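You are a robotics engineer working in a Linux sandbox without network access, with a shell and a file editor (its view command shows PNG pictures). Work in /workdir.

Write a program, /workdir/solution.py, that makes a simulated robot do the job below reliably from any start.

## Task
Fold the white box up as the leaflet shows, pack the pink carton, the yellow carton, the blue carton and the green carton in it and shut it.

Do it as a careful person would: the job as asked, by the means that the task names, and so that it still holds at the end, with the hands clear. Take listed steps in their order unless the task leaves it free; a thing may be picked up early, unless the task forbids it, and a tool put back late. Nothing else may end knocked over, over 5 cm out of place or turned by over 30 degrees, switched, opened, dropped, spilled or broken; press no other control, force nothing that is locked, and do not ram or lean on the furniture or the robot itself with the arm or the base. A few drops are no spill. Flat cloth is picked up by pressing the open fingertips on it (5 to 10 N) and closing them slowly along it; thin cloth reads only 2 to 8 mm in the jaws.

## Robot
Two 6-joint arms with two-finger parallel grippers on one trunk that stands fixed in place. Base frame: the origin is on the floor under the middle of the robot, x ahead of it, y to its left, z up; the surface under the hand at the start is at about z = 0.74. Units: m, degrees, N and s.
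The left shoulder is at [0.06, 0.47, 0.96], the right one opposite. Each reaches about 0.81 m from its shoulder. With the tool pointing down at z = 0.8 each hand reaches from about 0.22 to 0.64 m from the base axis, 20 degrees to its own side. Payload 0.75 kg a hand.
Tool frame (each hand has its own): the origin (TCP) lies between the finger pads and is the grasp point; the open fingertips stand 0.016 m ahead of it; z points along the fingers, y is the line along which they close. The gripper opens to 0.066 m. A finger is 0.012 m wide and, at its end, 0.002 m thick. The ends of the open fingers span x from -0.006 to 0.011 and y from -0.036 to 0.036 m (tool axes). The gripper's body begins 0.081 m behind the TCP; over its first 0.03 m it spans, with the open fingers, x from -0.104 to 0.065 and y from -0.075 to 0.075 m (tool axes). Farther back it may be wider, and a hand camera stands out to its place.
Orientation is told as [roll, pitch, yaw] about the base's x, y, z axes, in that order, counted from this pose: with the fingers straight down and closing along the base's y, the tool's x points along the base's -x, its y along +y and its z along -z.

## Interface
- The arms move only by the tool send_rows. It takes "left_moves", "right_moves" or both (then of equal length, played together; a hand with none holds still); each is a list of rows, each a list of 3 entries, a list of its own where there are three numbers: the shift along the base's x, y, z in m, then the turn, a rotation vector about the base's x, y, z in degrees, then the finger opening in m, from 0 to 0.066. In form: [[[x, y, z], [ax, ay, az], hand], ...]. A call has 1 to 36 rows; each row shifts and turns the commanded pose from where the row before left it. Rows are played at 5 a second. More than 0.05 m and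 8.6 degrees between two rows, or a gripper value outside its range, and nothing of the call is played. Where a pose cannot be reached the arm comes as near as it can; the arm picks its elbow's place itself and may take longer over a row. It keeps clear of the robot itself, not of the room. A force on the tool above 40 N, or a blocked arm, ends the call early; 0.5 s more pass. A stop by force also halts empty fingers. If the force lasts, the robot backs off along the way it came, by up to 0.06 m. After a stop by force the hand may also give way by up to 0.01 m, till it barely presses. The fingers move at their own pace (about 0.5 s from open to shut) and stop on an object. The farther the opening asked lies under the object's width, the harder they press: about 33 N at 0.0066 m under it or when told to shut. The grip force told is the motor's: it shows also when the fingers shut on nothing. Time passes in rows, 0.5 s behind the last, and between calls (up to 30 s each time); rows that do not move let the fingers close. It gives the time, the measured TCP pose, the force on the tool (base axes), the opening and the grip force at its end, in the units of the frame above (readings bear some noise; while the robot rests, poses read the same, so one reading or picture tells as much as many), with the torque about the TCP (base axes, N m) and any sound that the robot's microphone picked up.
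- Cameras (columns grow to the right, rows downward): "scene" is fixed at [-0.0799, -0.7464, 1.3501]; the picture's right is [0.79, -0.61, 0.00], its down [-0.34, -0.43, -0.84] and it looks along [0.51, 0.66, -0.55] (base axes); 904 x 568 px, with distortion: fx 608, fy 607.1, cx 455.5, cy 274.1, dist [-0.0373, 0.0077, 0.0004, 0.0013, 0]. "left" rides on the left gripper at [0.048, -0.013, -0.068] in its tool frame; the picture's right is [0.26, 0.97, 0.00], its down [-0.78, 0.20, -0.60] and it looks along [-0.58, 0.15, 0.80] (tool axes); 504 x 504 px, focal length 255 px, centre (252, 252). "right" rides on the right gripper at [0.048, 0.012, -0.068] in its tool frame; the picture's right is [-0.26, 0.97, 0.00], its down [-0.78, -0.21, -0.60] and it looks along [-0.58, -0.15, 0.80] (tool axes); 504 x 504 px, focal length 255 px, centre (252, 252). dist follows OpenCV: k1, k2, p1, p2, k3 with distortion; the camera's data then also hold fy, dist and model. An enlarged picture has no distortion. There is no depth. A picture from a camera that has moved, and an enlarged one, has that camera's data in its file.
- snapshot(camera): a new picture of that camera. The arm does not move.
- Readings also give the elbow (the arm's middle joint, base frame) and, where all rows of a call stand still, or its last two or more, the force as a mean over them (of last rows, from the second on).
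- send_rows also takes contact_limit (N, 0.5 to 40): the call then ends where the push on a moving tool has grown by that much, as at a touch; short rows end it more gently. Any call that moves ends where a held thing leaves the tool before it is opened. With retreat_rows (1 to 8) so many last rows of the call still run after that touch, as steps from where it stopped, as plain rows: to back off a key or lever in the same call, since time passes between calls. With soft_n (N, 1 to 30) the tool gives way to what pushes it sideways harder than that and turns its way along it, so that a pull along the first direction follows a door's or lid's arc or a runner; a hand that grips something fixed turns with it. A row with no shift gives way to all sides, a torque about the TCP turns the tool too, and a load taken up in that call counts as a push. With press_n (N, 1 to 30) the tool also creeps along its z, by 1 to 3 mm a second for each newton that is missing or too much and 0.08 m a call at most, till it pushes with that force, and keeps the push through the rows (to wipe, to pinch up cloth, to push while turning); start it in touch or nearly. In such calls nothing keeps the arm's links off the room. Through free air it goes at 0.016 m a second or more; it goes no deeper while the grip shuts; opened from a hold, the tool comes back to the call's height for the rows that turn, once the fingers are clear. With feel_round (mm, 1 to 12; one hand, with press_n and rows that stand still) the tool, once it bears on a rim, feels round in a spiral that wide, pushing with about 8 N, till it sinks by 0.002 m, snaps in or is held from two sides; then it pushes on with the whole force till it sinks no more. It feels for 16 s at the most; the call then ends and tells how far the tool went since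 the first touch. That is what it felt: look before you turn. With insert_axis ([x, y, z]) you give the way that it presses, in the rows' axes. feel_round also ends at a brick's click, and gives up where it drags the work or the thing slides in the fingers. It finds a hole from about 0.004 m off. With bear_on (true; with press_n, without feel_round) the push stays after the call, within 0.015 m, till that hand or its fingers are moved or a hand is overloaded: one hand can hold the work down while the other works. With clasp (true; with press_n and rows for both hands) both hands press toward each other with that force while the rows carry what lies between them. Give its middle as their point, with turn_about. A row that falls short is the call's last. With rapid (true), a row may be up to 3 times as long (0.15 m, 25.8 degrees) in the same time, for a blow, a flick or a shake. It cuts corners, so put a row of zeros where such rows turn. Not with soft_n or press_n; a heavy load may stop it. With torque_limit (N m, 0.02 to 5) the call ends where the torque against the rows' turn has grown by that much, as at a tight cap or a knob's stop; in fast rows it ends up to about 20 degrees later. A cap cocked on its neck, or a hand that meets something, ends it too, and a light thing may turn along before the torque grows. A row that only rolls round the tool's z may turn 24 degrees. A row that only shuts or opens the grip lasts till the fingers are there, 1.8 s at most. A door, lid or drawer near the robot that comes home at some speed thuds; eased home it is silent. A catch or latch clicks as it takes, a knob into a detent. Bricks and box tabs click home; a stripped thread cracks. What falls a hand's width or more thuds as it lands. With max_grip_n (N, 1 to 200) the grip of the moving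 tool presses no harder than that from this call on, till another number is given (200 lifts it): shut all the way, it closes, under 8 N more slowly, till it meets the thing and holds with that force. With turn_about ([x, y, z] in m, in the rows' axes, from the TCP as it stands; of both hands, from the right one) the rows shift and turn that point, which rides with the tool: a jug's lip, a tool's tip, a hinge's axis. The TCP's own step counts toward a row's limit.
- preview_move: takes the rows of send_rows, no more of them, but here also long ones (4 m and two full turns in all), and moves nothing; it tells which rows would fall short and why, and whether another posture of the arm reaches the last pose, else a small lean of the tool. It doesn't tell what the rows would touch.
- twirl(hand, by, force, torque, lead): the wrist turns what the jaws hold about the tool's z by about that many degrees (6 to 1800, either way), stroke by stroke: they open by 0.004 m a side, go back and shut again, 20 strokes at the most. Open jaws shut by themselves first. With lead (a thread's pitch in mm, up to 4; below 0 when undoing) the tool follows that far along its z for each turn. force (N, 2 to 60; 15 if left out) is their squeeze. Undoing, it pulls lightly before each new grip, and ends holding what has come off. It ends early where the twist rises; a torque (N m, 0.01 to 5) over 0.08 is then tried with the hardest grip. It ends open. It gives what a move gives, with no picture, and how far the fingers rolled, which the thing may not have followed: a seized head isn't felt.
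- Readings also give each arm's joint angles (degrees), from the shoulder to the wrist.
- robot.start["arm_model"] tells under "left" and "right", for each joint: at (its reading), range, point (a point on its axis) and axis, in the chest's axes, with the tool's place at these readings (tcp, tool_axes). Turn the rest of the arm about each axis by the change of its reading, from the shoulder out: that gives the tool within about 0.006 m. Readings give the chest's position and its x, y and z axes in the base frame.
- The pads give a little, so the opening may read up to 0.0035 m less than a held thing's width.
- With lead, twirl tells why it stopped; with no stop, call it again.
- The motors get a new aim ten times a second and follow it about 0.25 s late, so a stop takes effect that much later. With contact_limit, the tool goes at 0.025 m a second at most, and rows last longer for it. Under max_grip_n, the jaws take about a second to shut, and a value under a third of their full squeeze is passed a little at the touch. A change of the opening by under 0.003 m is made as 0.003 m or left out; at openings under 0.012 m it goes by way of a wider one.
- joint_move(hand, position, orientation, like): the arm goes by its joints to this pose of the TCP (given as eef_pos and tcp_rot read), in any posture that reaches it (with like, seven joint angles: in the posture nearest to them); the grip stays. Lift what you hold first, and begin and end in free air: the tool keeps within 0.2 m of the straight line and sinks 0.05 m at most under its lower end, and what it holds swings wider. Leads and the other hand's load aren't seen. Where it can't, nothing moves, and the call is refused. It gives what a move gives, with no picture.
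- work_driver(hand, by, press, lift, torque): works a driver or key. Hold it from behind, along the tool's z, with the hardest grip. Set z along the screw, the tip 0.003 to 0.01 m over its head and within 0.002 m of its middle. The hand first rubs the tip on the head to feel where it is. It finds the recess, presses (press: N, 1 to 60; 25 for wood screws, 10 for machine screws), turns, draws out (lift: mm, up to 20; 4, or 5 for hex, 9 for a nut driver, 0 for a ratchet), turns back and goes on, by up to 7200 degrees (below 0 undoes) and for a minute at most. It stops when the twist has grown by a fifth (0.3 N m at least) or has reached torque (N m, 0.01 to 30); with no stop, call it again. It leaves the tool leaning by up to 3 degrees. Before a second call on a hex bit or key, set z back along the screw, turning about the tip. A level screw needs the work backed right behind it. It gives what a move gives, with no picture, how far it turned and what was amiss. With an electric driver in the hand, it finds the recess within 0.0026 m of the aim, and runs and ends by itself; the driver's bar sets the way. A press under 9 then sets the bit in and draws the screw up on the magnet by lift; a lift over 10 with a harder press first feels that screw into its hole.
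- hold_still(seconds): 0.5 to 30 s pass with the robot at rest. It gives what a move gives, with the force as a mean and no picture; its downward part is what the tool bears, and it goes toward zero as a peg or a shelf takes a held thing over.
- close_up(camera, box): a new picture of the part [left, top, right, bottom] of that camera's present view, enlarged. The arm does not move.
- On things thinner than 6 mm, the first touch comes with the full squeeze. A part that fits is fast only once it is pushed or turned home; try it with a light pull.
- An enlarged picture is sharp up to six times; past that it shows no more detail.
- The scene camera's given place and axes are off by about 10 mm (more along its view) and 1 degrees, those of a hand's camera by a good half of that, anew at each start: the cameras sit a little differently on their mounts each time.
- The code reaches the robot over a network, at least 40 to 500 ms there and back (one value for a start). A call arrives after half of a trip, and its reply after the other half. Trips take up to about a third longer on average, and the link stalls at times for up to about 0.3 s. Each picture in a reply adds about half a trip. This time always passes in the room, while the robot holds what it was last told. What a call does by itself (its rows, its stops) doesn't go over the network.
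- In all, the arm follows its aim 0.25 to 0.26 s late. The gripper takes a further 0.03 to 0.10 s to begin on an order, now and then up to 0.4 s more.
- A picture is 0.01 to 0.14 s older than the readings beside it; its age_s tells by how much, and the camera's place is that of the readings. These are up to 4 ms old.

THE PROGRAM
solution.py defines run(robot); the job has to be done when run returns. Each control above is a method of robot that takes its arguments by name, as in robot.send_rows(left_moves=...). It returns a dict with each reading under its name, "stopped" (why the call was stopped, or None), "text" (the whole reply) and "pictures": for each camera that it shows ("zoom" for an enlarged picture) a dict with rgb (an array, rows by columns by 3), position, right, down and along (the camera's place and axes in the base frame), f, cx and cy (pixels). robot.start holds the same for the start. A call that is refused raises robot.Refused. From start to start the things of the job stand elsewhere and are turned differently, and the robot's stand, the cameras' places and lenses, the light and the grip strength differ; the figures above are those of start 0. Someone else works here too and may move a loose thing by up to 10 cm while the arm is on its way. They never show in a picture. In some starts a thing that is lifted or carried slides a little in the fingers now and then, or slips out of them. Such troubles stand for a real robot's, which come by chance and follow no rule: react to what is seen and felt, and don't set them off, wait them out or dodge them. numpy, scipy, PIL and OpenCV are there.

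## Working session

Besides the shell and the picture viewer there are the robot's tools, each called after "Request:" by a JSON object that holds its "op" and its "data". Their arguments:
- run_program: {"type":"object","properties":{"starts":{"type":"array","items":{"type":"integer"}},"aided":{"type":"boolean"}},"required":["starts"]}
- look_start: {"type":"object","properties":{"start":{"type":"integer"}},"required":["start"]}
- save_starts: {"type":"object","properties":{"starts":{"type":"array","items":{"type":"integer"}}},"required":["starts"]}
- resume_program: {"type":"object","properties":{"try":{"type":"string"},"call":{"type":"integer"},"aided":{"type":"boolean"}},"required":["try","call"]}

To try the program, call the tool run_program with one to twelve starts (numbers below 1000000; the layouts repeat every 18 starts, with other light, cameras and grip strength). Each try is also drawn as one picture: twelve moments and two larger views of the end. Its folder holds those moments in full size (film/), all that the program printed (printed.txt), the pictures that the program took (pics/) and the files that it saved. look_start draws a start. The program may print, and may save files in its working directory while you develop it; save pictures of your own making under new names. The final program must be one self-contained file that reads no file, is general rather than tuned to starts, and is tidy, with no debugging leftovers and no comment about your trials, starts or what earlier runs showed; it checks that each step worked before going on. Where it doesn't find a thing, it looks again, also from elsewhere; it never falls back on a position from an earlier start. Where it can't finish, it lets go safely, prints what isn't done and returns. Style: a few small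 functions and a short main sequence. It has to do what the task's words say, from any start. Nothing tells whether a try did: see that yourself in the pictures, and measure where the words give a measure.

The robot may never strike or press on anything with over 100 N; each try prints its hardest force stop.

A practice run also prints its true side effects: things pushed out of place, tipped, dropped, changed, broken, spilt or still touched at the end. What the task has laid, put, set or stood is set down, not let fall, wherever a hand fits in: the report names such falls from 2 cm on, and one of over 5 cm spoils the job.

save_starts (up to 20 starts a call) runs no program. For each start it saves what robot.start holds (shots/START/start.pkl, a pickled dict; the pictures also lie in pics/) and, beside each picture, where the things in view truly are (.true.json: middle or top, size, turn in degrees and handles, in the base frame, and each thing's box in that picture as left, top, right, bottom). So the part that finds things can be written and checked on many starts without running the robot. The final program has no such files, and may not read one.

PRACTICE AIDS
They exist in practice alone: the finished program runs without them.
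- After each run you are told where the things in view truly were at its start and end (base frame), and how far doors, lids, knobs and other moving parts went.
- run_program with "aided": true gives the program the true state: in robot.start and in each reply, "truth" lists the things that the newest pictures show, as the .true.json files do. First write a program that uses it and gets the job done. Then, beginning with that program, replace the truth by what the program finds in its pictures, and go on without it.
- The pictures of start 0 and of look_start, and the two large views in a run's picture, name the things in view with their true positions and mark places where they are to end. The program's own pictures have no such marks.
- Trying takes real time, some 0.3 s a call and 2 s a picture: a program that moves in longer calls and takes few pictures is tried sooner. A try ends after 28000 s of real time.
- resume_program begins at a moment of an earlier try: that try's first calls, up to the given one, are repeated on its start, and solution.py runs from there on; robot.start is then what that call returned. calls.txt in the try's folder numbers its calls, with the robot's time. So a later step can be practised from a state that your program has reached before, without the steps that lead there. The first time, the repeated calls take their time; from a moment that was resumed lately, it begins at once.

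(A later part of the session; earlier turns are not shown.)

```bash
cd /workdir && cat src/a_base.py
```

```text
"""Fold the white mailer box, pack the four cartons in it and shut it.

Lengths are in mm, angles in degrees, forces in N. The box's own axes: x to its right side,
y to its back wall, z up. A hand's pose is that of the point midway between its fingertips.
"""
from collections import namedtuple

import cv2
import numpy as np
from scipy.ndimage import map_coordinates
from scipy.optimize import least_squares
from scipy.spatial.transform import Rotation

X, Y, Z = np.eye(3)


class Failed(Exception):
    """A step that could not be done."""


# ---------------------------------------------------------------- geometry

def sin(a):
    return np.sin(np.radians(a))


def cos(a):
    return np.cos(np.radians(a))


def atan2(y, x):
    return np.degrees(np.arctan2(y, x))


def wrap(a):
    return (a + 180) % 360 - 180


def unit(v):
    return np.asarray(v, float) / np.linalg.norm(v)


def turn(vector):
    """Rotation matrix of a rotation vector."""
    return cv2.Rodrigues(np.radians(np.asarray(vector, float)))[0]


def turn_vector(R):
    return Rotation.from_matrix(R).as_rotvec(degrees=True)


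def pointing_down(across):
    """Axes of a hand that points down and closes along this level direction."""
    return np.column_stack([np.cross(across, -Z), across, -Z])


# ---------------------------------------------------------------- the arms

SHOULDER = {'left': np.array([60., 470, 960]), 'right': np.array([60., -470, 960])}
UPPER_ARM, FOREARM, WRIST, CRANK = 305.9, 300.0, 200.0, 11.31
WRIST_TO_TOOL = np.array([[0., 0, 1], [0, 1, 0], [-1, 0, 0]])
TIPS = np.array([3.6, 0, 16])
STIFFNESS = np.array([86, 530, 455, 100, 400, 100])  # N m per radian
OPEN = 66

# press: force that the hand is to exert; finger: which fingertip exerts it (-1 or 1, 0 for both);
# squeeze: how much narrower than the gap the fingers are told to be.
Pose = namedtuple('Pose', 'p R gap press finger squeeze', defaults=(np.zeros(3), 0, 0))


def forearm_axes(q):
    return turn(Z * q[0]) @ turn(Y * (q[1] + q[2] - 90))


def forward(hand, q):
    F = forearm_axes(q)
    R = F @ turn(X * q[3]) @ turn(Y * q[4]) @ turn(X * q[5]) @ WRIST_TO_TOOL
    elbow = SHOULDER[hand] + turn(Z * q[0]) @ turn(Y * (q[1] + CRANK)) @ Z * UPPER_ARM
    return elbow + F[:, 0] * FOREARM + R @ (Z * WRIST + TIPS), R


def wrist_from_shoulder(hand, p, R):
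    return p - R @ (Z * WRIST + TIPS) - SHOULDER[hand]


def inverse(hand, p, R, near=None):
    """Joint angles for a pose: those nearest to `near`, else those with the plain wrist."""
    w = wrist_from_shoulder(hand, p, R)
    d = np.linalg.norm(w)
    up, down = (np.degrees(np.arccos(min(1, (a * a + d * d - b * b) / (2 * a * d))))
                for a, b in ((UPPER_ARM, FOREARM), (FOREARM, UPPER_ARM)))
    q = np.zeros(6)
    q[:3] = atan2(w[1], w[0]), 90 - atan2(w[2], np.hypot(*w[:2])) - up - CRANK, up + down + CRANK
    W = forearm_axes(q).T @ R @ WRIST_TO_TOOL.T
    q[3:] = atan2(W[1, 0], -W[2, 0]), atan2(np.hypot(*W[1:, 0]), W[0, 0]), atan2(W[0, 1], W[0, 2])
    if near is None:
        return q
    flipped = q * [1, 1, 1, 1, -1, 1] + [0, 0, 0, 180, 0, 180]
    return min((near + wrap(c - near) for c in (q, flipped)), key=lambda c: abs(c - near).sum())


def can_take(hand, p, R, near=None):
    """Whether the arm reaches a pose, with its wrist bent and no joint at its end."""
    q = inverse(hand, p, R, near)
    return (np.linalg.norm(wrist_from_shoulder(hand, p, R)) < 592 and q[1] < 68 and q[2] < 174
            and 9 < q[4] < 122 and max(abs(q[3]), abs(q[5])) < 168)


def joint_play(q):
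    """How far the joints sag under the arm's weight, and how far they trail for their friction."""
    hand = (turn(Y * (q[1] + q[2] - 90)) @ turn(X * q[3]) @ turn(Y * q[4]))[0, 0]
    elbow = 0.0152 * FOREARM * sin(q[1] + q[2]) + 0.745 * hand
    shoulder = elbow + 0.0309 * UPPER_ARM * sin(q[1] + CRANK)
    return (np.array([0, 0.11 * shoulder, 0.15 * elbow, 0, 0, 0]),
            np.array([0.19, 0.43 + 0.028 * abs(shoulder), 0.47, 0.2, 0.18, 0.2]))


def joint_give(hand, q, pose):
    """How far the joints' aims must lie beyond the joints for the hand to press as the pose asks."""
    def finger(angles):
        p, R = forward(hand, angles)
        return p + R[:, 1] * pose.finger * pose.gap / 2
    levers = np.array([finger(q + e * 0.1) - finger(q) for e in np.eye(6)]) / np.radians(0.1) / 1000
    return np.degrees(levers @ pose.press / STIFFNESS)


class Arm:
    """One arm: its readings, and the rows that bring it to a pose in spite of its soft joints."""

    def __init__(self, hand, reply):
        self.hand = hand
        self.offset = np.zeros(6)
        self.read(reply)
        self.restart(min(OPEN, round(self.opening)))
        self.aim = self.tool(self.q - joint_play(self.q)[0])

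    def tool(self, q):
        p, R = forward(self.hand, q)
        return p - R @ TIPS, R

    def read(self, reply):
        R = Rotation.from_euler('xyz', reply[self.hand + '_tcp_rot'], degrees=True).as_matrix() * [-1, 1, -1]
        p = np.array(reply[self.hand + '_eef_pos']) * 1000 + R @ TIPS
        m = -1 if self.hand == 'left' else 1
        self.q = inverse(self.hand, p, R, np.delete(reply[self.hand + '_joint angles'], 2) * [m, 1, 1, m, 1, m])
        self.opening = reply[self.hand + '_finger_gap'] * 1000
        self.grip = reply[self.hand + '_finger_force']
        self.force = np.array(reply[self.hand + '_force'])

    def restart(self, gap):
        """Go on from where the arm is, as the robot does after a stop."""
        self.want, self.driven, self.trail = self.q.copy(), self.q.copy(), np.zeros(6)
        self.aim, self.adrift = self.tool(self.q), True
        self.last = Pose(*self.pose(), gap)

    def trim(self):
        """In free air: put the aim right by part of what the hand is off its goal."""
        (p, R), (p0, R0) = self.tool(self.q), self.tool(self.want)
        k, self.adrift = 1 if self.adrift else 0.6, False
        self.aim = self.aim[0] + k * (p - p0), turn(k * turn_vector(R @ R0.T)) @ self.aim[1]

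    def pose(self):
        return forward(self.hand, self.q + self.offset)

    def goal(self):
        p, R = forward(self.hand, self.want + self.offset)
        return self.last._replace(p=p, R=R)

    def steps(self, poses, shift, angle):
        """The path through these poses, in steps of one row."""
        a, out = self.goal(), []
        for b in poses:
            w = turn_vector(b.R @ a.R.T)
            n = int(max(np.linalg.norm(b.p - a.p) / shift, np.linalg.norm(w) / angle) + 0.999) or 1
            out += [Pose(a.p + (b.p - a.p) * k, turn(w * k) @ a.R, a.gap + (b.gap - a.gap) * k,
                         a.press + (b.press - a.press) * k, b.finger or a.finger, b.squeeze)
                    for k in np.arange(1, n + 1) / n]
            a = b
        return out

    def row(self, pose):
        self.want = inverse(self.hand, pose.p, pose.R, self.want + self.offset) - self.offset
        self.trail = np.clip(self.trail + (self.want - self.driven) / 0.05, -1, 1)
        self.driven, self.last = self.want, pose
        give, (sag, play) = joint_give(self.hand, self.want, pose), joint_play(self.want)
        load = give / 0.06 * (np.linalg.norm(pose.press) > 15)
        q = self.want + give - sag + np.clip(self.trail + load, -1, 1) * play
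        before, self.aim = self.aim, self.tool(q)
        return ((self.aim[0] - before[0]) / 1000, turn_vector(self.aim[1] @ before[1].T),
                float(np.clip(pose.gap - pose.squeeze, 0, OPEN)) / 1000)


# ---------------------------------------------------------------- the box as a model

CARD, HALF_CARD = 3, 1.5
SLOT_X, SLOT_Y = (35, 71), (-76.5, -72.5)
Panel = namedtuple('Panel', 'parent crease outward outline')


def make_panels():
    """The panels of the flat blank, parents first."""
    def both(*half):
        return np.array([*half, *((-x, y) for x, y in half[::-1])], float)

    panels = {
        'base': Panel(None, (0, 0), (0, 1), both((96.5, -81.5), (96.5, 81.5))),
        'front wall': Panel('base', (0, -81.5), (0, -1), both((97.3, -135.5), (97.3, -81.5))),
        'wall top': Panel('front wall', (0, -135), (0, -1), both((93, -141.5), (93, -135))),
        'inner wall': Panel('wall top', (0, -141.5), (0, -1), both((90, -193.5), (93, -141.5))),
        'back wall': Panel('base', (0, 81.5), (0, 1), both((97, 81.5), (97, 135))),
        'lid': Panel('back wall', (0, 135), (0, 1), both((92.2, 135), (92.2, 287.2))),
        'lid flap': Panel('lid', (0, 287.2), (0, 1), both((86.7, 287.2), (75.3, 331.5)))}
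    right = {
        'side': ('base', (96.5, 0), (1, 0), [(96.5, -78.5), (149.5, -78.5), (149.5, 78.5), (96.5, 78.5)]),
        'front ear': ('side', (123, -78.5), (0, -1),
                      [(99.5, -138.5), (138, -138.5), (148, -117), (148, -78.5), (99.5, -78.5)]),
        'back ear': ('side', (123, 78.5), (0, 1),
                     [(99.5, 78.5), (148, 78.5), (148, 117), (138, 138.5), (99.5, 138.5)]),
        'lid wing': ('lid', (92.2, 210), (1, 0),
                     [(92.2, 139.3), (107.6, 146), (119.8, 159), (129.2, 174.3), (136.7, 190), (136.7, 264),
                      (92.2, 280.3)])}
    for side, k in (('left ', -1), ('right ', 1)):
        for name, (parent, crease, outward, outline) in right.items():
            panels[side + name] = Panel(side + parent if parent == 'side' else parent, (k * crease[0], crease[1]),
                                        (k * outward[0], outward[1]), (np.array(outline) * [k, 1])[::k])
    return panels


PANELS = make_panels()
NAMES = list(PANELS)


def carried_by(creases):
    """The numbers of the panels that turn with any of these creases."""
    def carried(name):
        return name is not None and (name in creases or carried(PANELS[name].parent))
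    return [i for i, name in enumerate(NAMES) if carried(name)]


def bounds(outline):
    """The planes round a panel, its two faces first: their outward normals and their distances."""
    sides = np.roll(outline, -1, 0) - outline
    normals = sides[:, ::-1] * [1, -1] / np.linalg.norm(sides, axis=1)[:, None]
    return np.vstack([Z, -Z, np.insert(normals, 2, 0, 1)]), np.r_[HALF_CARD, HALF_CARD, (outline * normals).sum(1)]


BOUNDS = [bounds(panel.outline) for panel in PANELS.values()]


def on_blank(xy):
    return any((normals[2:, :2] @ xy < distances[2:]).all() for normals, distances in BOUNDS)


def make_rims():
    """Points along the rims of all panels' faces: their panel, their place in the blank, and the rim's direction."""
    rows = [[0, k * x, y, HALF_CARD, 1, 0, 0] for k in (1, -1) for x in range(38, 70, 5) for y in SLOT_Y]
    for i, (name, panel) in enumerate(PANELS.items()):
        for a, b in zip(panel.outline, np.roll(panel.outline, -1, 0)):
            count = int(np.linalg.norm(b - a) / 5)
            for p in a + (b - a) * (np.arange(count)[:, None] + 0.5) / max(count, 1):
                if not (name == 'inner wall' and p[1] < -193 and SLOT_X[0] - 2 < abs(p[0]) < SLOT_X[1] + 2):
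                    rows += [[i, *p, z, *unit(b - a), 0] for z in (HALF_CARD, -HALF_CARD)]
    rows = np.array(rows)
    return rows[:, 0].astype(int), rows[:, 1:4], rows[:, 4:]


RIM_PANEL, RIM_POINT, RIM_ALONG = make_rims()
# For each plane round each panel, whether it is white: faces and folds are, cut edges are brown.
WHITE = [np.array([True, True, *(on_blank((a + b) / 2 + n[:2]) for a, b, n in
                                 zip(panel.outline, np.roll(panel.outline, -1, 0), normals[2:]))])
         for panel, (normals, _) in zip(PANELS.values(), BOUNDS)]


def place_panels(centre, yaw, angles):
    """For each panel, the turn and shift that take its middle plane from the flat blank to its place."""
    Rs, shifts = [turn(Z * yaw)], [centre + Z * HALF_CARD]
    for name, angle in zip(NAMES[1:], angles):
        panel = PANELS[name]
        parent, crease = NAMES.index(panel.parent), np.array([*panel.crease, 0])
        bend = turn(np.array([panel.outward[1], -panel.outward[0], 0]) * angle)
        shifts.append(shifts[parent] + Rs[parent] @ (crease - bend @ crease))
        Rs.append(Rs[parent] @ bend)
    return np.array(Rs), np.array(shifts)


def rim_points(Rs, shifts, k):
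    return np.einsum('nij,nj->ni', Rs[RIM_PANEL[k]], RIM_POINT[k]) + shifts[RIM_PANEL[k]]


def cast_rays(Rs, shifts, eye, points):
    """For the rays from the eye through these points: 1 where they meet white card, and how far before the point."""
    nearest, white = np.full(len(points), np.inf), np.zeros(len(points), int)
    for i, (normals, distances) in enumerate(BOUNDS):
        start, rays = (eye - shifts[i]) @ Rs[i], (points - eye) @ Rs[i]
        slope = normals @ rays.T + 1e-12
        t = (distances - normals @ start)[:, None] / slope
        entering = np.where(slope < 0, t, 0)
        enter = entering.max(0)
        k = np.flatnonzero((enter > 0) & (enter < np.minimum(nearest, np.where(slope > 0, t, np.inf).min(0))))
        nearest[k], white[k] = enter[k], WHITE[i][entering[:, k].argmax(0)]
        if i == 0:
            x, y, _ = (start + rays[k] * enter[k, None]).T
            white[k[(SLOT_X[0] < abs(x)) & (abs(x) < SLOT_X[1]) & (SLOT_Y[0] < y) & (y < SLOT_Y[1])]] = 0
    return white, (1 - nearest) * np.linalg.norm(points - eye, axis=1)


# ---------------------------------------------------------------- pictures

Camera = namedtuple('Camera', 'R eye f centre')
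TIP_CORNERS = np.array([[5.2, -33, 0], [-5.1, -33, 0], [-5.1, 33, 0], [5.2, 33, 0]])
# Flank, end and flank of each open finger, as the right hand's camera sees them from its nominal place.
TIP_OUTLINES = np.array([[[114.5, 250.6], [161.9, 223.1], [173.6, 244.3], [162.7, 303.2]],
                         [[374.1, 263.1], [343.2, 205.6], [341.7, 179.0], [405.9, 184.9]]])


def pixels(camera, points):
    d = (points - camera.eye) @ camera.R
    return camera.centre + camera.f * d[..., :2] / np.maximum(d[..., 2:], 1)


def brightness(picture):
    """Log brightness, in which an edge is as high in shadow as in light, and brown is dark."""
    return cv2.GaussianBlur(np.log(picture['rgb'] @ np.float32([0.05, 0.25, 0.7]) + 25), (0, 0), 0.8)


def sample(image, uv):
    return map_coordinates(image, [uv[..., 1], uv[..., 0]], order=1, mode='nearest')


def find_steps(image, uv, normals, reach):
    """How far along each normal the best step from bright to dark lies, and its height."""
    s = np.arange(-reach - 1, reach + 1.1, 0.5)
    values = sample(image, uv[:, None] + normals[:, None] * s[:, None])
    drop, s = values[:, :-4] - values[:, 4:], s[2:-2]
    k = np.clip((drop * np.exp(-0.5 * (s / reach) ** 2)).argmax(1), 1, len(s) - 2)
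    a, b, c = (drop[np.arange(len(k)), k + j] for j in (-1, 0, 1))
    return s[k] + np.clip(0.25 * (a - c) / np.minimum(a - 2 * b + c, -1e-6), -0.5, 0.5), b


def fit_fingertip(image, outline):
    def points():
        t = np.diff(outline, axis=0)
        normals = t[:, ::-1] * [-1, 1] / np.linalg.norm(t, axis=1)[:, None]
        along = outline[:3, None] + t[:, None] * np.linspace(0.13, 0.87, 15)[:, None]
        return along.reshape(-1, 2), np.repeat(normals, 15, 0)

    uv, normals = points()
    shifts = np.mgrid[-60:61:2, -60:61:2].reshape(2, -1).T
    soft = cv2.GaussianBlur(image, (0, 0), 1.5)
    outer, inner, deep = (sample(soft, uv + normals * k + shifts[:, None]) for k in (-4, 4, 6))
    outline = outline + shifts[(np.clip(outer - inner, -0.3, 0.3) - 0.3 * deep).mean(1).argmax()]
    for reach in (6, 4, 3):
        uv, normals = points()
        found = (uv + normals * find_steps(image, uv, normals, reach)[0][:, None]).reshape(3, -1, 2)
        lines = [cv2.fitLine(np.float32(q), cv2.DIST_HUBER, 0, 0.01, 0.01).astype(float).reshape(2, 2) for q in found]
        corners = [a[1] + a[0] * np.linalg.lstsq(np.column_stack([a[0], -b[0]]), b[1] - a[1], rcond=None)[0][0]
                   for a, b in zip(lines, lines[1:])]
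        ends = [a[1] + a[0] * ((p - a[1]) @ a[0]) for a, p in zip(lines[::2], outline[::3])]
        outline = np.array([ends[0], *corners, ends[1]])
    return outline


Mount = namedtuple('Mount', 'camera clear misfit')


def find_mount(arm, picture):
    """Where the camera sits on the hand, from the open fingertips, and which pixels they leave clear."""
    p, R = forward(arm.hand, arm.q)
    axes = np.column_stack([picture['right'], picture['down'], picture['along']])
    camera = Camera(R.T @ axes, (np.array(picture['position']) * 1000 - p) @ R, picture['f'],
                    np.array([picture['cx'], picture['cy']]) - 0.5)
    image, k = brightness(picture), 1 if arm.hand == 'right' else -1
    outlines = np.array([fit_fingertip(image[:, ::k].copy(), outline) for outline in TIP_OUTLINES])
    if k < 0:
        outlines[..., 0] = image.shape[1] - 1 - outlines[..., 0]
    seen = outlines[:, 1:3].reshape(4, 2)
    fit = least_squares(lambda eye: (pixels(camera._replace(eye=eye), TIP_CORNERS * [1, k, 1]) - seen).ravel(),
                        camera.eye)
    clear = np.ones(image.shape, np.uint8)
    for a, b, c, d in outlines:
        cv2.fillPoly(clear, [np.int32([b + 12 * (a - b), b, c, c + 12 * (d - c)])], 0)
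    return Mount(camera._replace(eye=fit.x), cv2.erode(clear, np.ones((13, 13), np.uint8)) > 0, abs(fit.fun).max())


# ---------------------------------------------------------------- where everything is

# The estimate: per arm six joint offsets and the camera's tilt on its mount; the box's place and yaw;
# the creases' angles; and the small error that each picture's pose has of its own.
ARM_PART = {'right': slice(0, 9), 'left': slice(9, 18)}
CENTRE, YAW, ANGLES, JITTER = slice(18, 21), 21, slice(22, 36), slice(36, 42)
PLACE = [18, 19, YAW]
ARM_SPREAD, JITTER_SPREAD = [1.2, 0.7, 0.7, 2, 1.5, 2, 0.6, 0.6, 0.6], [0.3, 0.3, 0.3, 0.15, 0.15, 0.15]


def angle_index(name):
    return ANGLES.start + NAMES.index(name) - 1


class View:
    """One picture of a hand's camera, and how well an estimate agrees with it."""

    def __init__(self, arm, picture, mount):
        self.hand, self.q, self.mount = arm.hand, arm.q.copy(), mount
        self.rgb, self.image = picture['rgb'], brightness(picture)
        self.brown = cv2.GaussianBlur(np.log(self.rgb + np.float32(20)) @ np.float32([1, 0, -1]), (0, 0), 1)

    def camera(self, x):
        part, jitter = x[ARM_PART[self.hand]], x[JITTER]
        p, R = forward(self.hand, self.q + part[:6])
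        R = turn(jitter[3:]) @ R @ turn(part[6:])
        return self.mount.camera._replace(R=R @ self.mount.camera.R, eye=p + jitter[:3] + R @ self.mount.camera.eye)

    def shows(self, uv):
        cells = np.int32(np.clip(uv, 0, np.array(self.image.shape[::-1]) - 1))
        return self.mount.clear[cells[..., 1], cells[..., 0]] & (cells > 3).all(-1) & (cells < len(self.image) - 4).all(-1)

    def edges(self, x, unsure=()):
        """The rims at which white ends: their numbers, points, ways from white to dark, and ways along them."""
        camera, (Rs, shifts) = self.camera(x), place_panels(x[CENTRE], x[YAW], x[ANGLES])
        points = rim_points(Rs, shifts, slice(None))
        along = np.einsum('nij,nj->ni', Rs[RIM_PANEL], RIM_ALONG)
        k = np.flatnonzero(((points - camera.eye) @ camera.R[:, 2] > 20) & ~np.isin(RIM_PANEL, carried_by(unsure)))
        k = k[(abs(pixels(camera, points[k]) - camera.centre) < len(self.image) * 0.6).all(1)]
        across = np.cross(along, points - camera.eye)
        across *= (np.linalg.norm(points - camera.eye, axis=1) / camera.f / np.linalg.norm(across, axis=1))[:, None]
        for width in (0.1, 1.6):
            (a, hidden), (b, covered) = (cast_rays(Rs, shifts, camera.eye, points[k] + across[k] * w)
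                                         for w in (-width, width))
            across[k] *= (a - b)[:, None]
            k = k[a > b] if width > 1 else k[(a != b) & (np.maximum(hidden, covered) < 3)]
        return k, points[k], across[k], along[k]

    def project(self, camera, points, out, along):
        """Pixels, normals in the picture, and weights (0 where an edge can't be seen)."""
        uv = pixels(camera, points)
        t = pixels(camera, points + along) - uv
        length = np.linalg.norm(t, axis=-1) + 1e-9
        normals = t[..., ::-1] * [1, -1] / length[..., None]
        width = ((pixels(camera, points + out) - uv) * normals).sum(-1)
        usable = self.shows(uv) & ((points - camera.eye) @ camera.R[:, 2] > 20)
        return uv, normals * np.sign(width)[..., None], usable * np.minimum(length, 1)

    def support(self, soft, blur, *edges):
        uv, normals, weight = self.project(*edges)
        drop = sample(soft, uv - normals * blur) - sample(soft, uv + normals * blur)
        return (weight * (np.clip(drop, -0.05, 0.3) - 0.08)).sum(-1)

    def strip_support(self, x):
        """How much browner than their surroundings the cut edges are that face the camera."""
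        camera, (Rs, shifts) = self.camera(x), place_panels(x[CENTRE], x[YAW], x[ANGLES])
        k = np.flatnonzero(RIM_POINT[:, 2] < 0)
        normals = Rs[RIM_PANEL[k]][:, :, 2]
        points = rim_points(Rs, shifts, k) + normals * HALF_CARD
        white, before = cast_rays(Rs, shifts, camera.eye, points)
        uv, across, weight = self.project(camera, points, normals, np.einsum('nij,nj->ni', Rs[RIM_PANEL[k]], RIM_ALONG[k]))
        width = abs(((pixels(camera, points + normals * CARD) - uv) * across).sum(1))
        beside = np.maximum(*(sample(self.brown, uv + across * (width[:, None] / 2 + 3) * side) for side in (1, -1)))
        return (weight * (np.clip(sample(self.brown, uv) - beside, 0, 0.15) - 0.02))[
            (white == 0) & (abs(before) < 1) & (width > 1.2)].sum()

    def search_place(self, x, shift, angle, unsure=()):
        """The estimate with the box shifted and turned, by up to so much, to where the picture shows it."""
        camera, (_, points, out, along) = self.camera(x), self.edges(x, unsure)
        step = max(4, shift / 15)
        blur = np.clip(0.6 * step * camera.f / (camera.eye[2] - x[CENTRE][2]), 2, 6)
        soft, every = cv2.GaussianBlur(self.image, (0, 0), blur * 0.7), 2 + int(shift > 60)
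        grid = np.arange(-shift, shift + 0.1, step)
        shifts = np.array([(a, b, 0) for a in grid for b in grid])
        best = (-np.inf,)
        for yaw in np.arange(-angle, angle + 0.1, step * 0.4):
            R = turn(Z * yaw).T
            moved = (points[::every] - x[CENTRE]) @ R + x[CENTRE] + shifts[:, None]
            score = self.support(soft, blur, camera, moved, out[::every] @ R, along[::every] @ R)
            score -= (shifts ** 2).sum(1) / shift ** 2 * 0.3
            best = max(best, (score.max(), yaw, score.argmax()))
        x = x.copy()
        x[CENTRE] += shifts[best[2]]
        x[YAW] += best[1]
        return x

    def search_angle(self, x, name, low, high):
        """The estimate with one crease at the angle that the picture shows."""
        camera, soft, trials = self.camera(x), cv2.GaussianBlur(self.image, (0, 0), 1.2), []
        for angle in np.arange(low, high + 0.1, 1.5):
            trial = x.copy()
            trial[angle_index(name)] = angle
            score = self.support(soft, 2, camera, *self.edges(trial)[1:]) + 3 * self.strip_support(trial)
            trials.append((score, angle, trial))
        return max(trials, key=lambda t: t[:2])[2]

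    def fit(self, mean, covariance, x, unsure=()):
        """Kalman update from the cut edges, begun at x: estimate, covariance, and the edges expected and found."""
        root = np.linalg.cholesky(covariance)
        z = np.linalg.solve(root, x - mean)
        for reach in (14, 9, 6, 4, 3, 3):
            k, *edges = self.edges(x, unsure)
            uv, normals, weight = self.project(self.camera(x), *edges)
            k, uv, normals, weight = (v[weight > 0] for v in (k, uv, normals, weight))
            gap, height = find_steps(self.image, uv, normals, reach)
            weight = weight * np.clip((height - 0.05) / 0.15, 0, 1) * self.shows(uv + normals * gap[:, None])
            J = np.zeros((len(k), len(x)))
            for i, nudged in enumerate(x + np.eye(len(x)) * 0.01):
                points = rim_points(*place_panels(nudged[CENTRE], nudged[YAW], nudged[ANGLES]), k)
                J[:, i] = ((pixels(self.camera(nudged), points) - uv) * normals).sum(1) / 0.01
            J, step = J @ root, np.zeros(len(x))
            for scale in reach / np.array([1, 2, 4, 5]):
                w = weight / (1 + ((gap - J @ step) / scale) ** 2) ** 2 / max(2, reach / 1.5) ** 2
                information = J.T @ (J * w[:, None]) + np.eye(len(x))
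                step = np.linalg.solve(information, J.T @ (w * gap) - z)
            z = z + step
            x = mean + root @ z
        found = (abs(gap - J @ step) < 1.5) & (height > 0.08)
        return x, root @ np.linalg.inv(information) @ root.T, k, k[found]
```

```bash
cd /workdir && cat src/b_cell.py src/c_fold.py
```

```text
class Cell:
    """The robot's two arms and what it knows of the box."""

    def __init__(self, robot):
        self.robot = robot
        self.reply = robot.hold_still(seconds=0.5)
        self.left, self.right = self.arms = [Arm(hand, self.reply) for hand in ('left', 'right')]
        self.mounts = {}
        self.x = np.zeros(JITTER.stop)
        self.x[CENTRE], self.x[YAW] = (370, -190, 740), 180
        self.covariance = np.diag(np.square(ARM_SPREAD * 2 + [1, 1, 2, 1] + [0.2] * 14 + JITTER_SPREAD))

    def at(self, x, y, z=0.0):
        """A point of the box's axes in the robot's."""
        return self.x[CENTRE] + self.way(x, y, z)

    def way(self, x, y, z=0.0):
        return turn(Z * self.x[YAW]) @ np.array([x, y, z], float)

    def angle(self, name):
        return self.x[angle_index(name)]

    def expect(self, name, angle, spread):
        self.forget(angle_index(name), spread)
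        self.x[angle_index(name)] = angle

    def forget(self, index, spread):
        for i, s in np.broadcast(np.arange(len(self.x))[index], spread):
            self.covariance[i], self.covariance[:, i] = 0, 0
            self.covariance[i, i] = s * s

    def play(self, paths, **options):
        """Play one pose a row for each arm that has a path; tells whether all were played."""
        rows = {arm.hand + '_moves': [] for arm in paths}
        for i in range(max(map(len, paths.values()))):
            step = [arm.row(path[min(i, len(path) - 1)]) for arm, path in paths.items()]
            n = 1 + int(max(max(np.linalg.norm(shift) / 0.048, np.linalg.norm(w) / 8.3) for shift, w, _ in step))
            for part, (shift, w, gap) in zip(rows.values(), step):
                part += [[(shift / n).tolist(), (w / n).tolist(), gap]] * n
        for i in range(0, len(part), 36):
            self.note(self.robot.send_rows(**{key: part[i:i + 36] for key, part in rows.items()}, **options))
            if self.reply['stopped'] or 'out of reach' in self.reply['text']:
                self.recover(paths)
                return False
        return True

    def recover(self, moved):
        """A stop lets go of what both arms were told; a hand that was holding the work down takes that up again."""
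        stopped = self.reply['stopped']
        holding = [(arm, arm.goal()) for arm in self.arms if arm not in moved and arm.last.press.any()]
        for arm in self.arms if stopped else moved:
            arm.restart(arm.last.gap)
        for arm, pose in holding if stopped and 'force' not in stopped else ():
            self.move(arm, [pose])

    def note(self, reply):
        self.reply = reply
        for arm in self.arms:
            arm.read(reply)

    def move(self, arm, poses, shift=28, angle=5.5, **options):
        return self.play({arm: arm.steps(poses, shift, angle)}, **options)

    def wait(self, seconds):
        self.note(self.robot.hold_still(seconds=seconds))

    def travel(self, arm, pose, height=75):
        """Up, across by the joints, and down to a pose in free air."""
        start, level = arm.goal()._replace(press=np.zeros(3)), self.x[CENTRE][2] + height
        a, b = (np.array([*p[:2], max(p[2], level)]) for p in (start.p, pose.p))
        q0, q1 = inverse(arm.hand, a, start.R, arm.want), inverse(arm.hand, b, pose.R)
        n = int(abs(q1 - q0).max() / 12) + 1
        across = [Pose(*forward(arm.hand, q0 + (q1 - q0) * k / n), pose.gap) for k in range(1, n + 1)]
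        across = [step._replace(p=np.array([*step.p[:2], max(step.p[2], level)])) for step in across]
        if not self.move(arm, [start._replace(p=a), *across, pose], shift=38, angle=7):
            return False
        arm.trim()
        return True

    def view(self, arm):
        picture = self.robot.snapshot(camera=arm.hand)['pictures'][arm.hand]
        known = self.mounts.get(arm.hand)
        if known is None or known.misfit > 1:
            mount = find_mount(arm, picture)
            self.mounts[arm.hand] = mount if known is None or mount.misfit < known.misfit else known
        return View(arm, picture, self.mounts[arm.hand])

    def look(self, arm, shift=24, angle=8, creases=(), moved=True):
        """Take a picture and bring the estimate up to date; tells whether the box was found.

        The box is sought within `shift` and `angle` of its place; creases: (name, lowest, highest angle).
        """
        view = self.view(arm)
        self.x[JITTER] = 0
        self.forget(JITTER, JITTER_SPREAD)
        x, mean, unsure = self.x, self.x.copy(), [name for name, *_ in creases]
        for i in carried_by([name for name in NAMES[1:] if self.angle(name) > 20]):
            self.covariance[angle_index(NAMES[i]), angle_index(NAMES[i])] += 4
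        if shift:
            self.covariance[PLACE, PLACE] += np.square([shift, shift, angle]) / 4 * moved
            x = view.search_place(x, shift, angle, unsure)
        if creases:
            x = view.fit(mean, self.covariance, x, unsure)[0]
        for name, low, high in creases:
            self.forget(angle_index(name), 5)
            x = view.search_angle(x, name, low, high)
            mean[angle_index(name)] = x[angle_index(name)]
        x, covariance, expected, found = view.fit(mean, self.covariance, x)
        self.seen = view, x, expected, found
        if len(found) < 25 or len(found) < 0.6 * len(expected):
            return False
        self.x, self.covariance = x, covariance
        for each in self.arms:
            each.offset = x[ARM_PART[each.hand]][:6].copy()
        return True

    def inspect(self, arm, point, shift=20, angle=6, creases=()):
        """Look at this point of the box from above, and if the box isn't found, from higher up and more widely."""
        R = pointing_down(unit(arm.goal().R[:, 1] * [1, 1, 0]))
        for height in (165, 230):
            p = self.at(*point, height) + R[:, 0] * 35
            for _ in range(30):
                if not can_take(arm.hand, p, R):
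                    p = p + unit((SHOULDER[arm.hand] + X * 300 - p) * [1, 1, 0]) * 10
            self.travel(arm, Pose(p, R, OPEN))
            if self.look(arm, shift, angle, creases):
                return
            shift, angle = 120, 30
        raise Failed('the box is lost from sight')


# ---------------------------------------------------------------- folding a flap with one hand

INNER, MIDDLE, OUTER = -1, 0, 1
# For each flap: the point of its crease where the hand works, and its length.
FLAPS = {'left side': ((-96.5, 0), 53), 'right side': ((96.5, 0), 53), 'wall top': ((0, -135), 58.5),
         'inner wall': ((0, -141.5), 52),
         'left lid wing': ((-92.2, 222), 44.5), 'right lid wing': ((92.2, 222), 44.5),
         'lid flap': ((0, 287.2), 44.3)}


class Section:
    """An upright plane through a line on the table, in which a hand works; x runs outward from the line."""

    def __init__(self, cell, arm, point, outward, side=None):
        self.arm, self.origin, self.out = arm, cell.at(*point), cell.way(*outward)
        self.axis = np.cross(Z, self.out)
        self.side = side or min((1, -1), key=lambda k: abs(
            inverse(arm.hand, self.origin, pointing_down(k * self.out))[5]))

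    def pose(self, finger, x, z, lean, gap, press=0.0, pull=0.0, squeeze=0.0):
        """One fingertip at (x, z), the hand leaning outward by `lean`, pressing down with it and pulling inward."""
        R = turn(self.axis * lean) @ pointing_down(self.side * self.out)
        tip = self.origin + self.out * x + Z * z
        return Pose(tip - R[:, 1] * self.side * finger * gap / 2, R, gap, -Z * press - self.out * pull,
                    self.side * finger, squeeze)

    def tip(self, arm, finger):
        p, R = arm.pose()
        p = p + R[:, 1] * self.side * finger * arm.opening / 2 - self.origin
        return np.array([p @ self.out, p[2]])

    def lean(self):
        return turn_vector(self.arm.pose()[1] @ pointing_down(self.side * self.out).T) @ self.axis

    def most_roll(self, pin, wanted):
        """How far the hand can roll inward about its inner fingertip."""
        for roll in np.arange(0, wanted + 1, 3):
            if not can_take(self.arm.hand, *self.pose(INNER, pin, CARD, -roll, 55)[:2]):
                return roll - 3
        return wanted


def set_after(bend):
    """The angle that a crease keeps after it was bent so far."""
    return max(0, 0.65 * (bend - 11))


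def bend_for(angle):
    return angle / 0.65 + 11


def bend_by_finger(tip, lean, length):
    """How far a flap is bent by the outer finger, whose pad is toed in."""
    pad = np.array([sin(lean + 8), cos(lean + 8)])
    points = tip - (0, HALF_CARD) + pad * np.arange(0, 60, 0.25)[:, None]
    points = points[np.linalg.norm(points, axis=1) <= max(length, np.linalg.norm(points[0]))]
    return (atan2(points[:, 1], points[:, 0]) + np.degrees(HALF_CARD / np.linalg.norm(points, axis=1))).max()


def hover(cell, arm, name, pin):
    """Bring the open hand over a flap, its inner fingertip over the place to pin."""
    point, length = FLAPS[name]
    cell.name = name
    section = Section(cell, arm, point, PANELS[name].outward)
    cell.travel(arm, section.pose(INNER, pin, length * sin(min(cell.angle(name), 90)) + 25, 0, OPEN))
    return section


def firmer(arm, press):
    """The press to ask for next, so that the force reads a safe way under the robot's limit."""
    return np.clip(press + 0.6 * (26 - np.linalg.norm(arm.force)), 18, 46)


def let_go(cell, section, name, press, low, high):
    """Roll the hand upright and open it while it still pins the card; then lift it and look at the flap."""
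    arm, (point, length) = section.arm, FLAPS[name]
    cell.wait(1.5)
    lean, pin, gap, press = section.lean(), section.tip(arm, INNER)[0], arm.opening, max(10, press * 0.45)
    count = int(max((OPEN - gap) / 5, abs(lean) / 6)) + 1
    cell.move(arm, [arm.goal()._replace(press=-Z * press)] + [
        section.pose(INNER, pin, CARD, lean * (1 - k), gap + (OPEN - gap) * k, press)
        for k in np.arange(1, count + 1) / count], shift=12, angle=7)
    cell.move(arm, [section.pose(INNER, pin, z, 0, OPEN) for z in (8, length + 35)], shift=24, max_grip_n=200)
    cell.inspect(arm, np.array(point) - 45 * np.array(PANELS[name].outward), creases=[(name, max(low, 0), high)])


def straddle(cell, name):
    """Where to pin the card, and how wide to open the hand so that the outer fingertip just clears the flap."""
    angle, length = cell.angle(name), FLAPS[name][1]
    edge = max(length * cos(angle), 0) + HALF_CARD * sin(angle) + 3 + np.clip(angle / 10, 0, 2)
    pin = -4 if name == 'inner wall' else max(edge - OPEN, -49)
    return pin, min(OPEN, edge - pin + (12 if angle > 60 else 0))


def stroke(cell, arm, name, bend):
    """Pin the card with the inner fingertip, and lift or push the flap with the outer, up to this bend.

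    A flat flap is pinched by its cut edge and comes up as the hand rolls; a raised one slides along the pad.
    """
    point, length = FLAPS[name]
    side = hover(cell, arm, name, straddle(cell, name)[0]).side
    cell.forget(angle_index(name), 2)
    cell.look(arm, shift=0)
    section = Section(cell, arm, point, PANELS[name].outward, side)
    angle, (pin, gap), press, lean = cell.angle(name), straddle(cell, name), 30, -2.8
    cell.move(arm, [section.pose(INNER, pin, z, -lean, gap) for z in (length * sin(min(angle, 90)) + 15, 8)], shift=12)
    cell.move(arm, [section.pose(INNER, pin, CARD, -lean, gap, force) for force in (2, press)])
    trace(cell, arm, section, 'press', cell.name)
    pin = aim = section.tip(arm, INNER)[0]
    roll, closed, reached = section.most_roll(pin, 45 if pin > -40 else 27), 6, 0
    narrowest = max(0, (HALF_CARD * (1 + cos(bend)) - pin * sin(bend)) / sin(bend - roll))
    for _ in range(24):
        before, earlier, press = arm.opening, reached, firmer(arm, press)
        gap = max(before - (min(closed, 8) if closed > 2 else 0), narrowest)
        pose = section.pose(INNER, aim, CARD, -lean, gap, press, 0, min(8, gap - narrowest + 1 + arm.grip / 5))
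        grip = 22 if reached > 115 else 9 if closed > 2 else np.clip(11 - lean / 5, 3, 9)
        if not cell.move(arm, [pose] * (2 if lean < 0 else 1), angle=2.5, max_grip_n=grip):
            break
        slip, closed = section.tip(arm, INNER)[0] - pin, before - arm.opening
        reached = bend_by_finger(section.tip(arm, OUTER) - (min(slip, 0), 0), -lean, length)
        if lean==roll: trace(cell, arm, section, 'sw%.0f/%.0f' % (reached, press), cell.name)
        if reached > bend - 1.5 or (lean == roll and closed < 1 and reached < earlier + 1):
            break
        if lean > 15 and arm.force @ section.out < 13:
            aim = np.clip(aim - 0.7 * slip, pin - 14, pin + 2)
        lean = min(roll, max(lean, reached - 45) if closed > 2 else lean + 12)
    let_go(cell, section, name, press, angle - 8, max(angle, set_after(reached + 25)) + 8)
    return reached


def fold_flap(cell, arm, name, low, high, limit=172):
    """Fold a flap, by no more than `limit`, till it stays between these angles."""
    bend = min(bend_for((low + high) / 2), limit)
    for _ in range(9):
        if cell.angle(name) >= low:
            return
        reached = stroke(cell, arm, name, bend)
        if reached > limit - 4 and cell.angle(name) > low - 3:
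            return
        if reached > bend - 5:
            bend = min(max(bend, reached + ((low + high) / 2 - cell.angle(name)) / 0.65), limit)
    raise Failed(f'the {name} does not stay folded')


def drag(cell, arm, centre, yaw, hold=(0, 0)):
    """Slide the blank to another place under the open fingertips."""
    start, spin = cell.at(*hold, CARD), wrap(yaw - cell.x[YAW])
    end = np.array([*centre, start[2]]) + turn(Z * spin) @ cell.way(*hold)
    R = Section(cell, arm, hold, (1, 0)).pose(MIDDLE, 0, 0, 0, OPEN).R
    cell.travel(arm, Pose(start + Z * 12, R, OPEN))
    cell.move(arm, [Pose(start, R, OPEN, -Z * press) for press in (2, 14)])
    aim, R = end, turn(Z * spin) @ R
    for _ in range(3):
        cell.move(arm, [Pose(aim, R, OPEN, -Z * 14)], shift=9, angle=2.5)
        miss = (end - arm.pose()[0]) * [1, 1, 0]
        if np.linalg.norm(miss) < 4:
            break
        aim = aim + miss
    cell.move(arm, [Pose(end + Z * z, R, OPEN) for z in (2, 20)])
    cell.x[CENTRE][:2], cell.x[YAW] = centre, yaw
    cell.inspect(arm, (0, 20), 32, 10)
```

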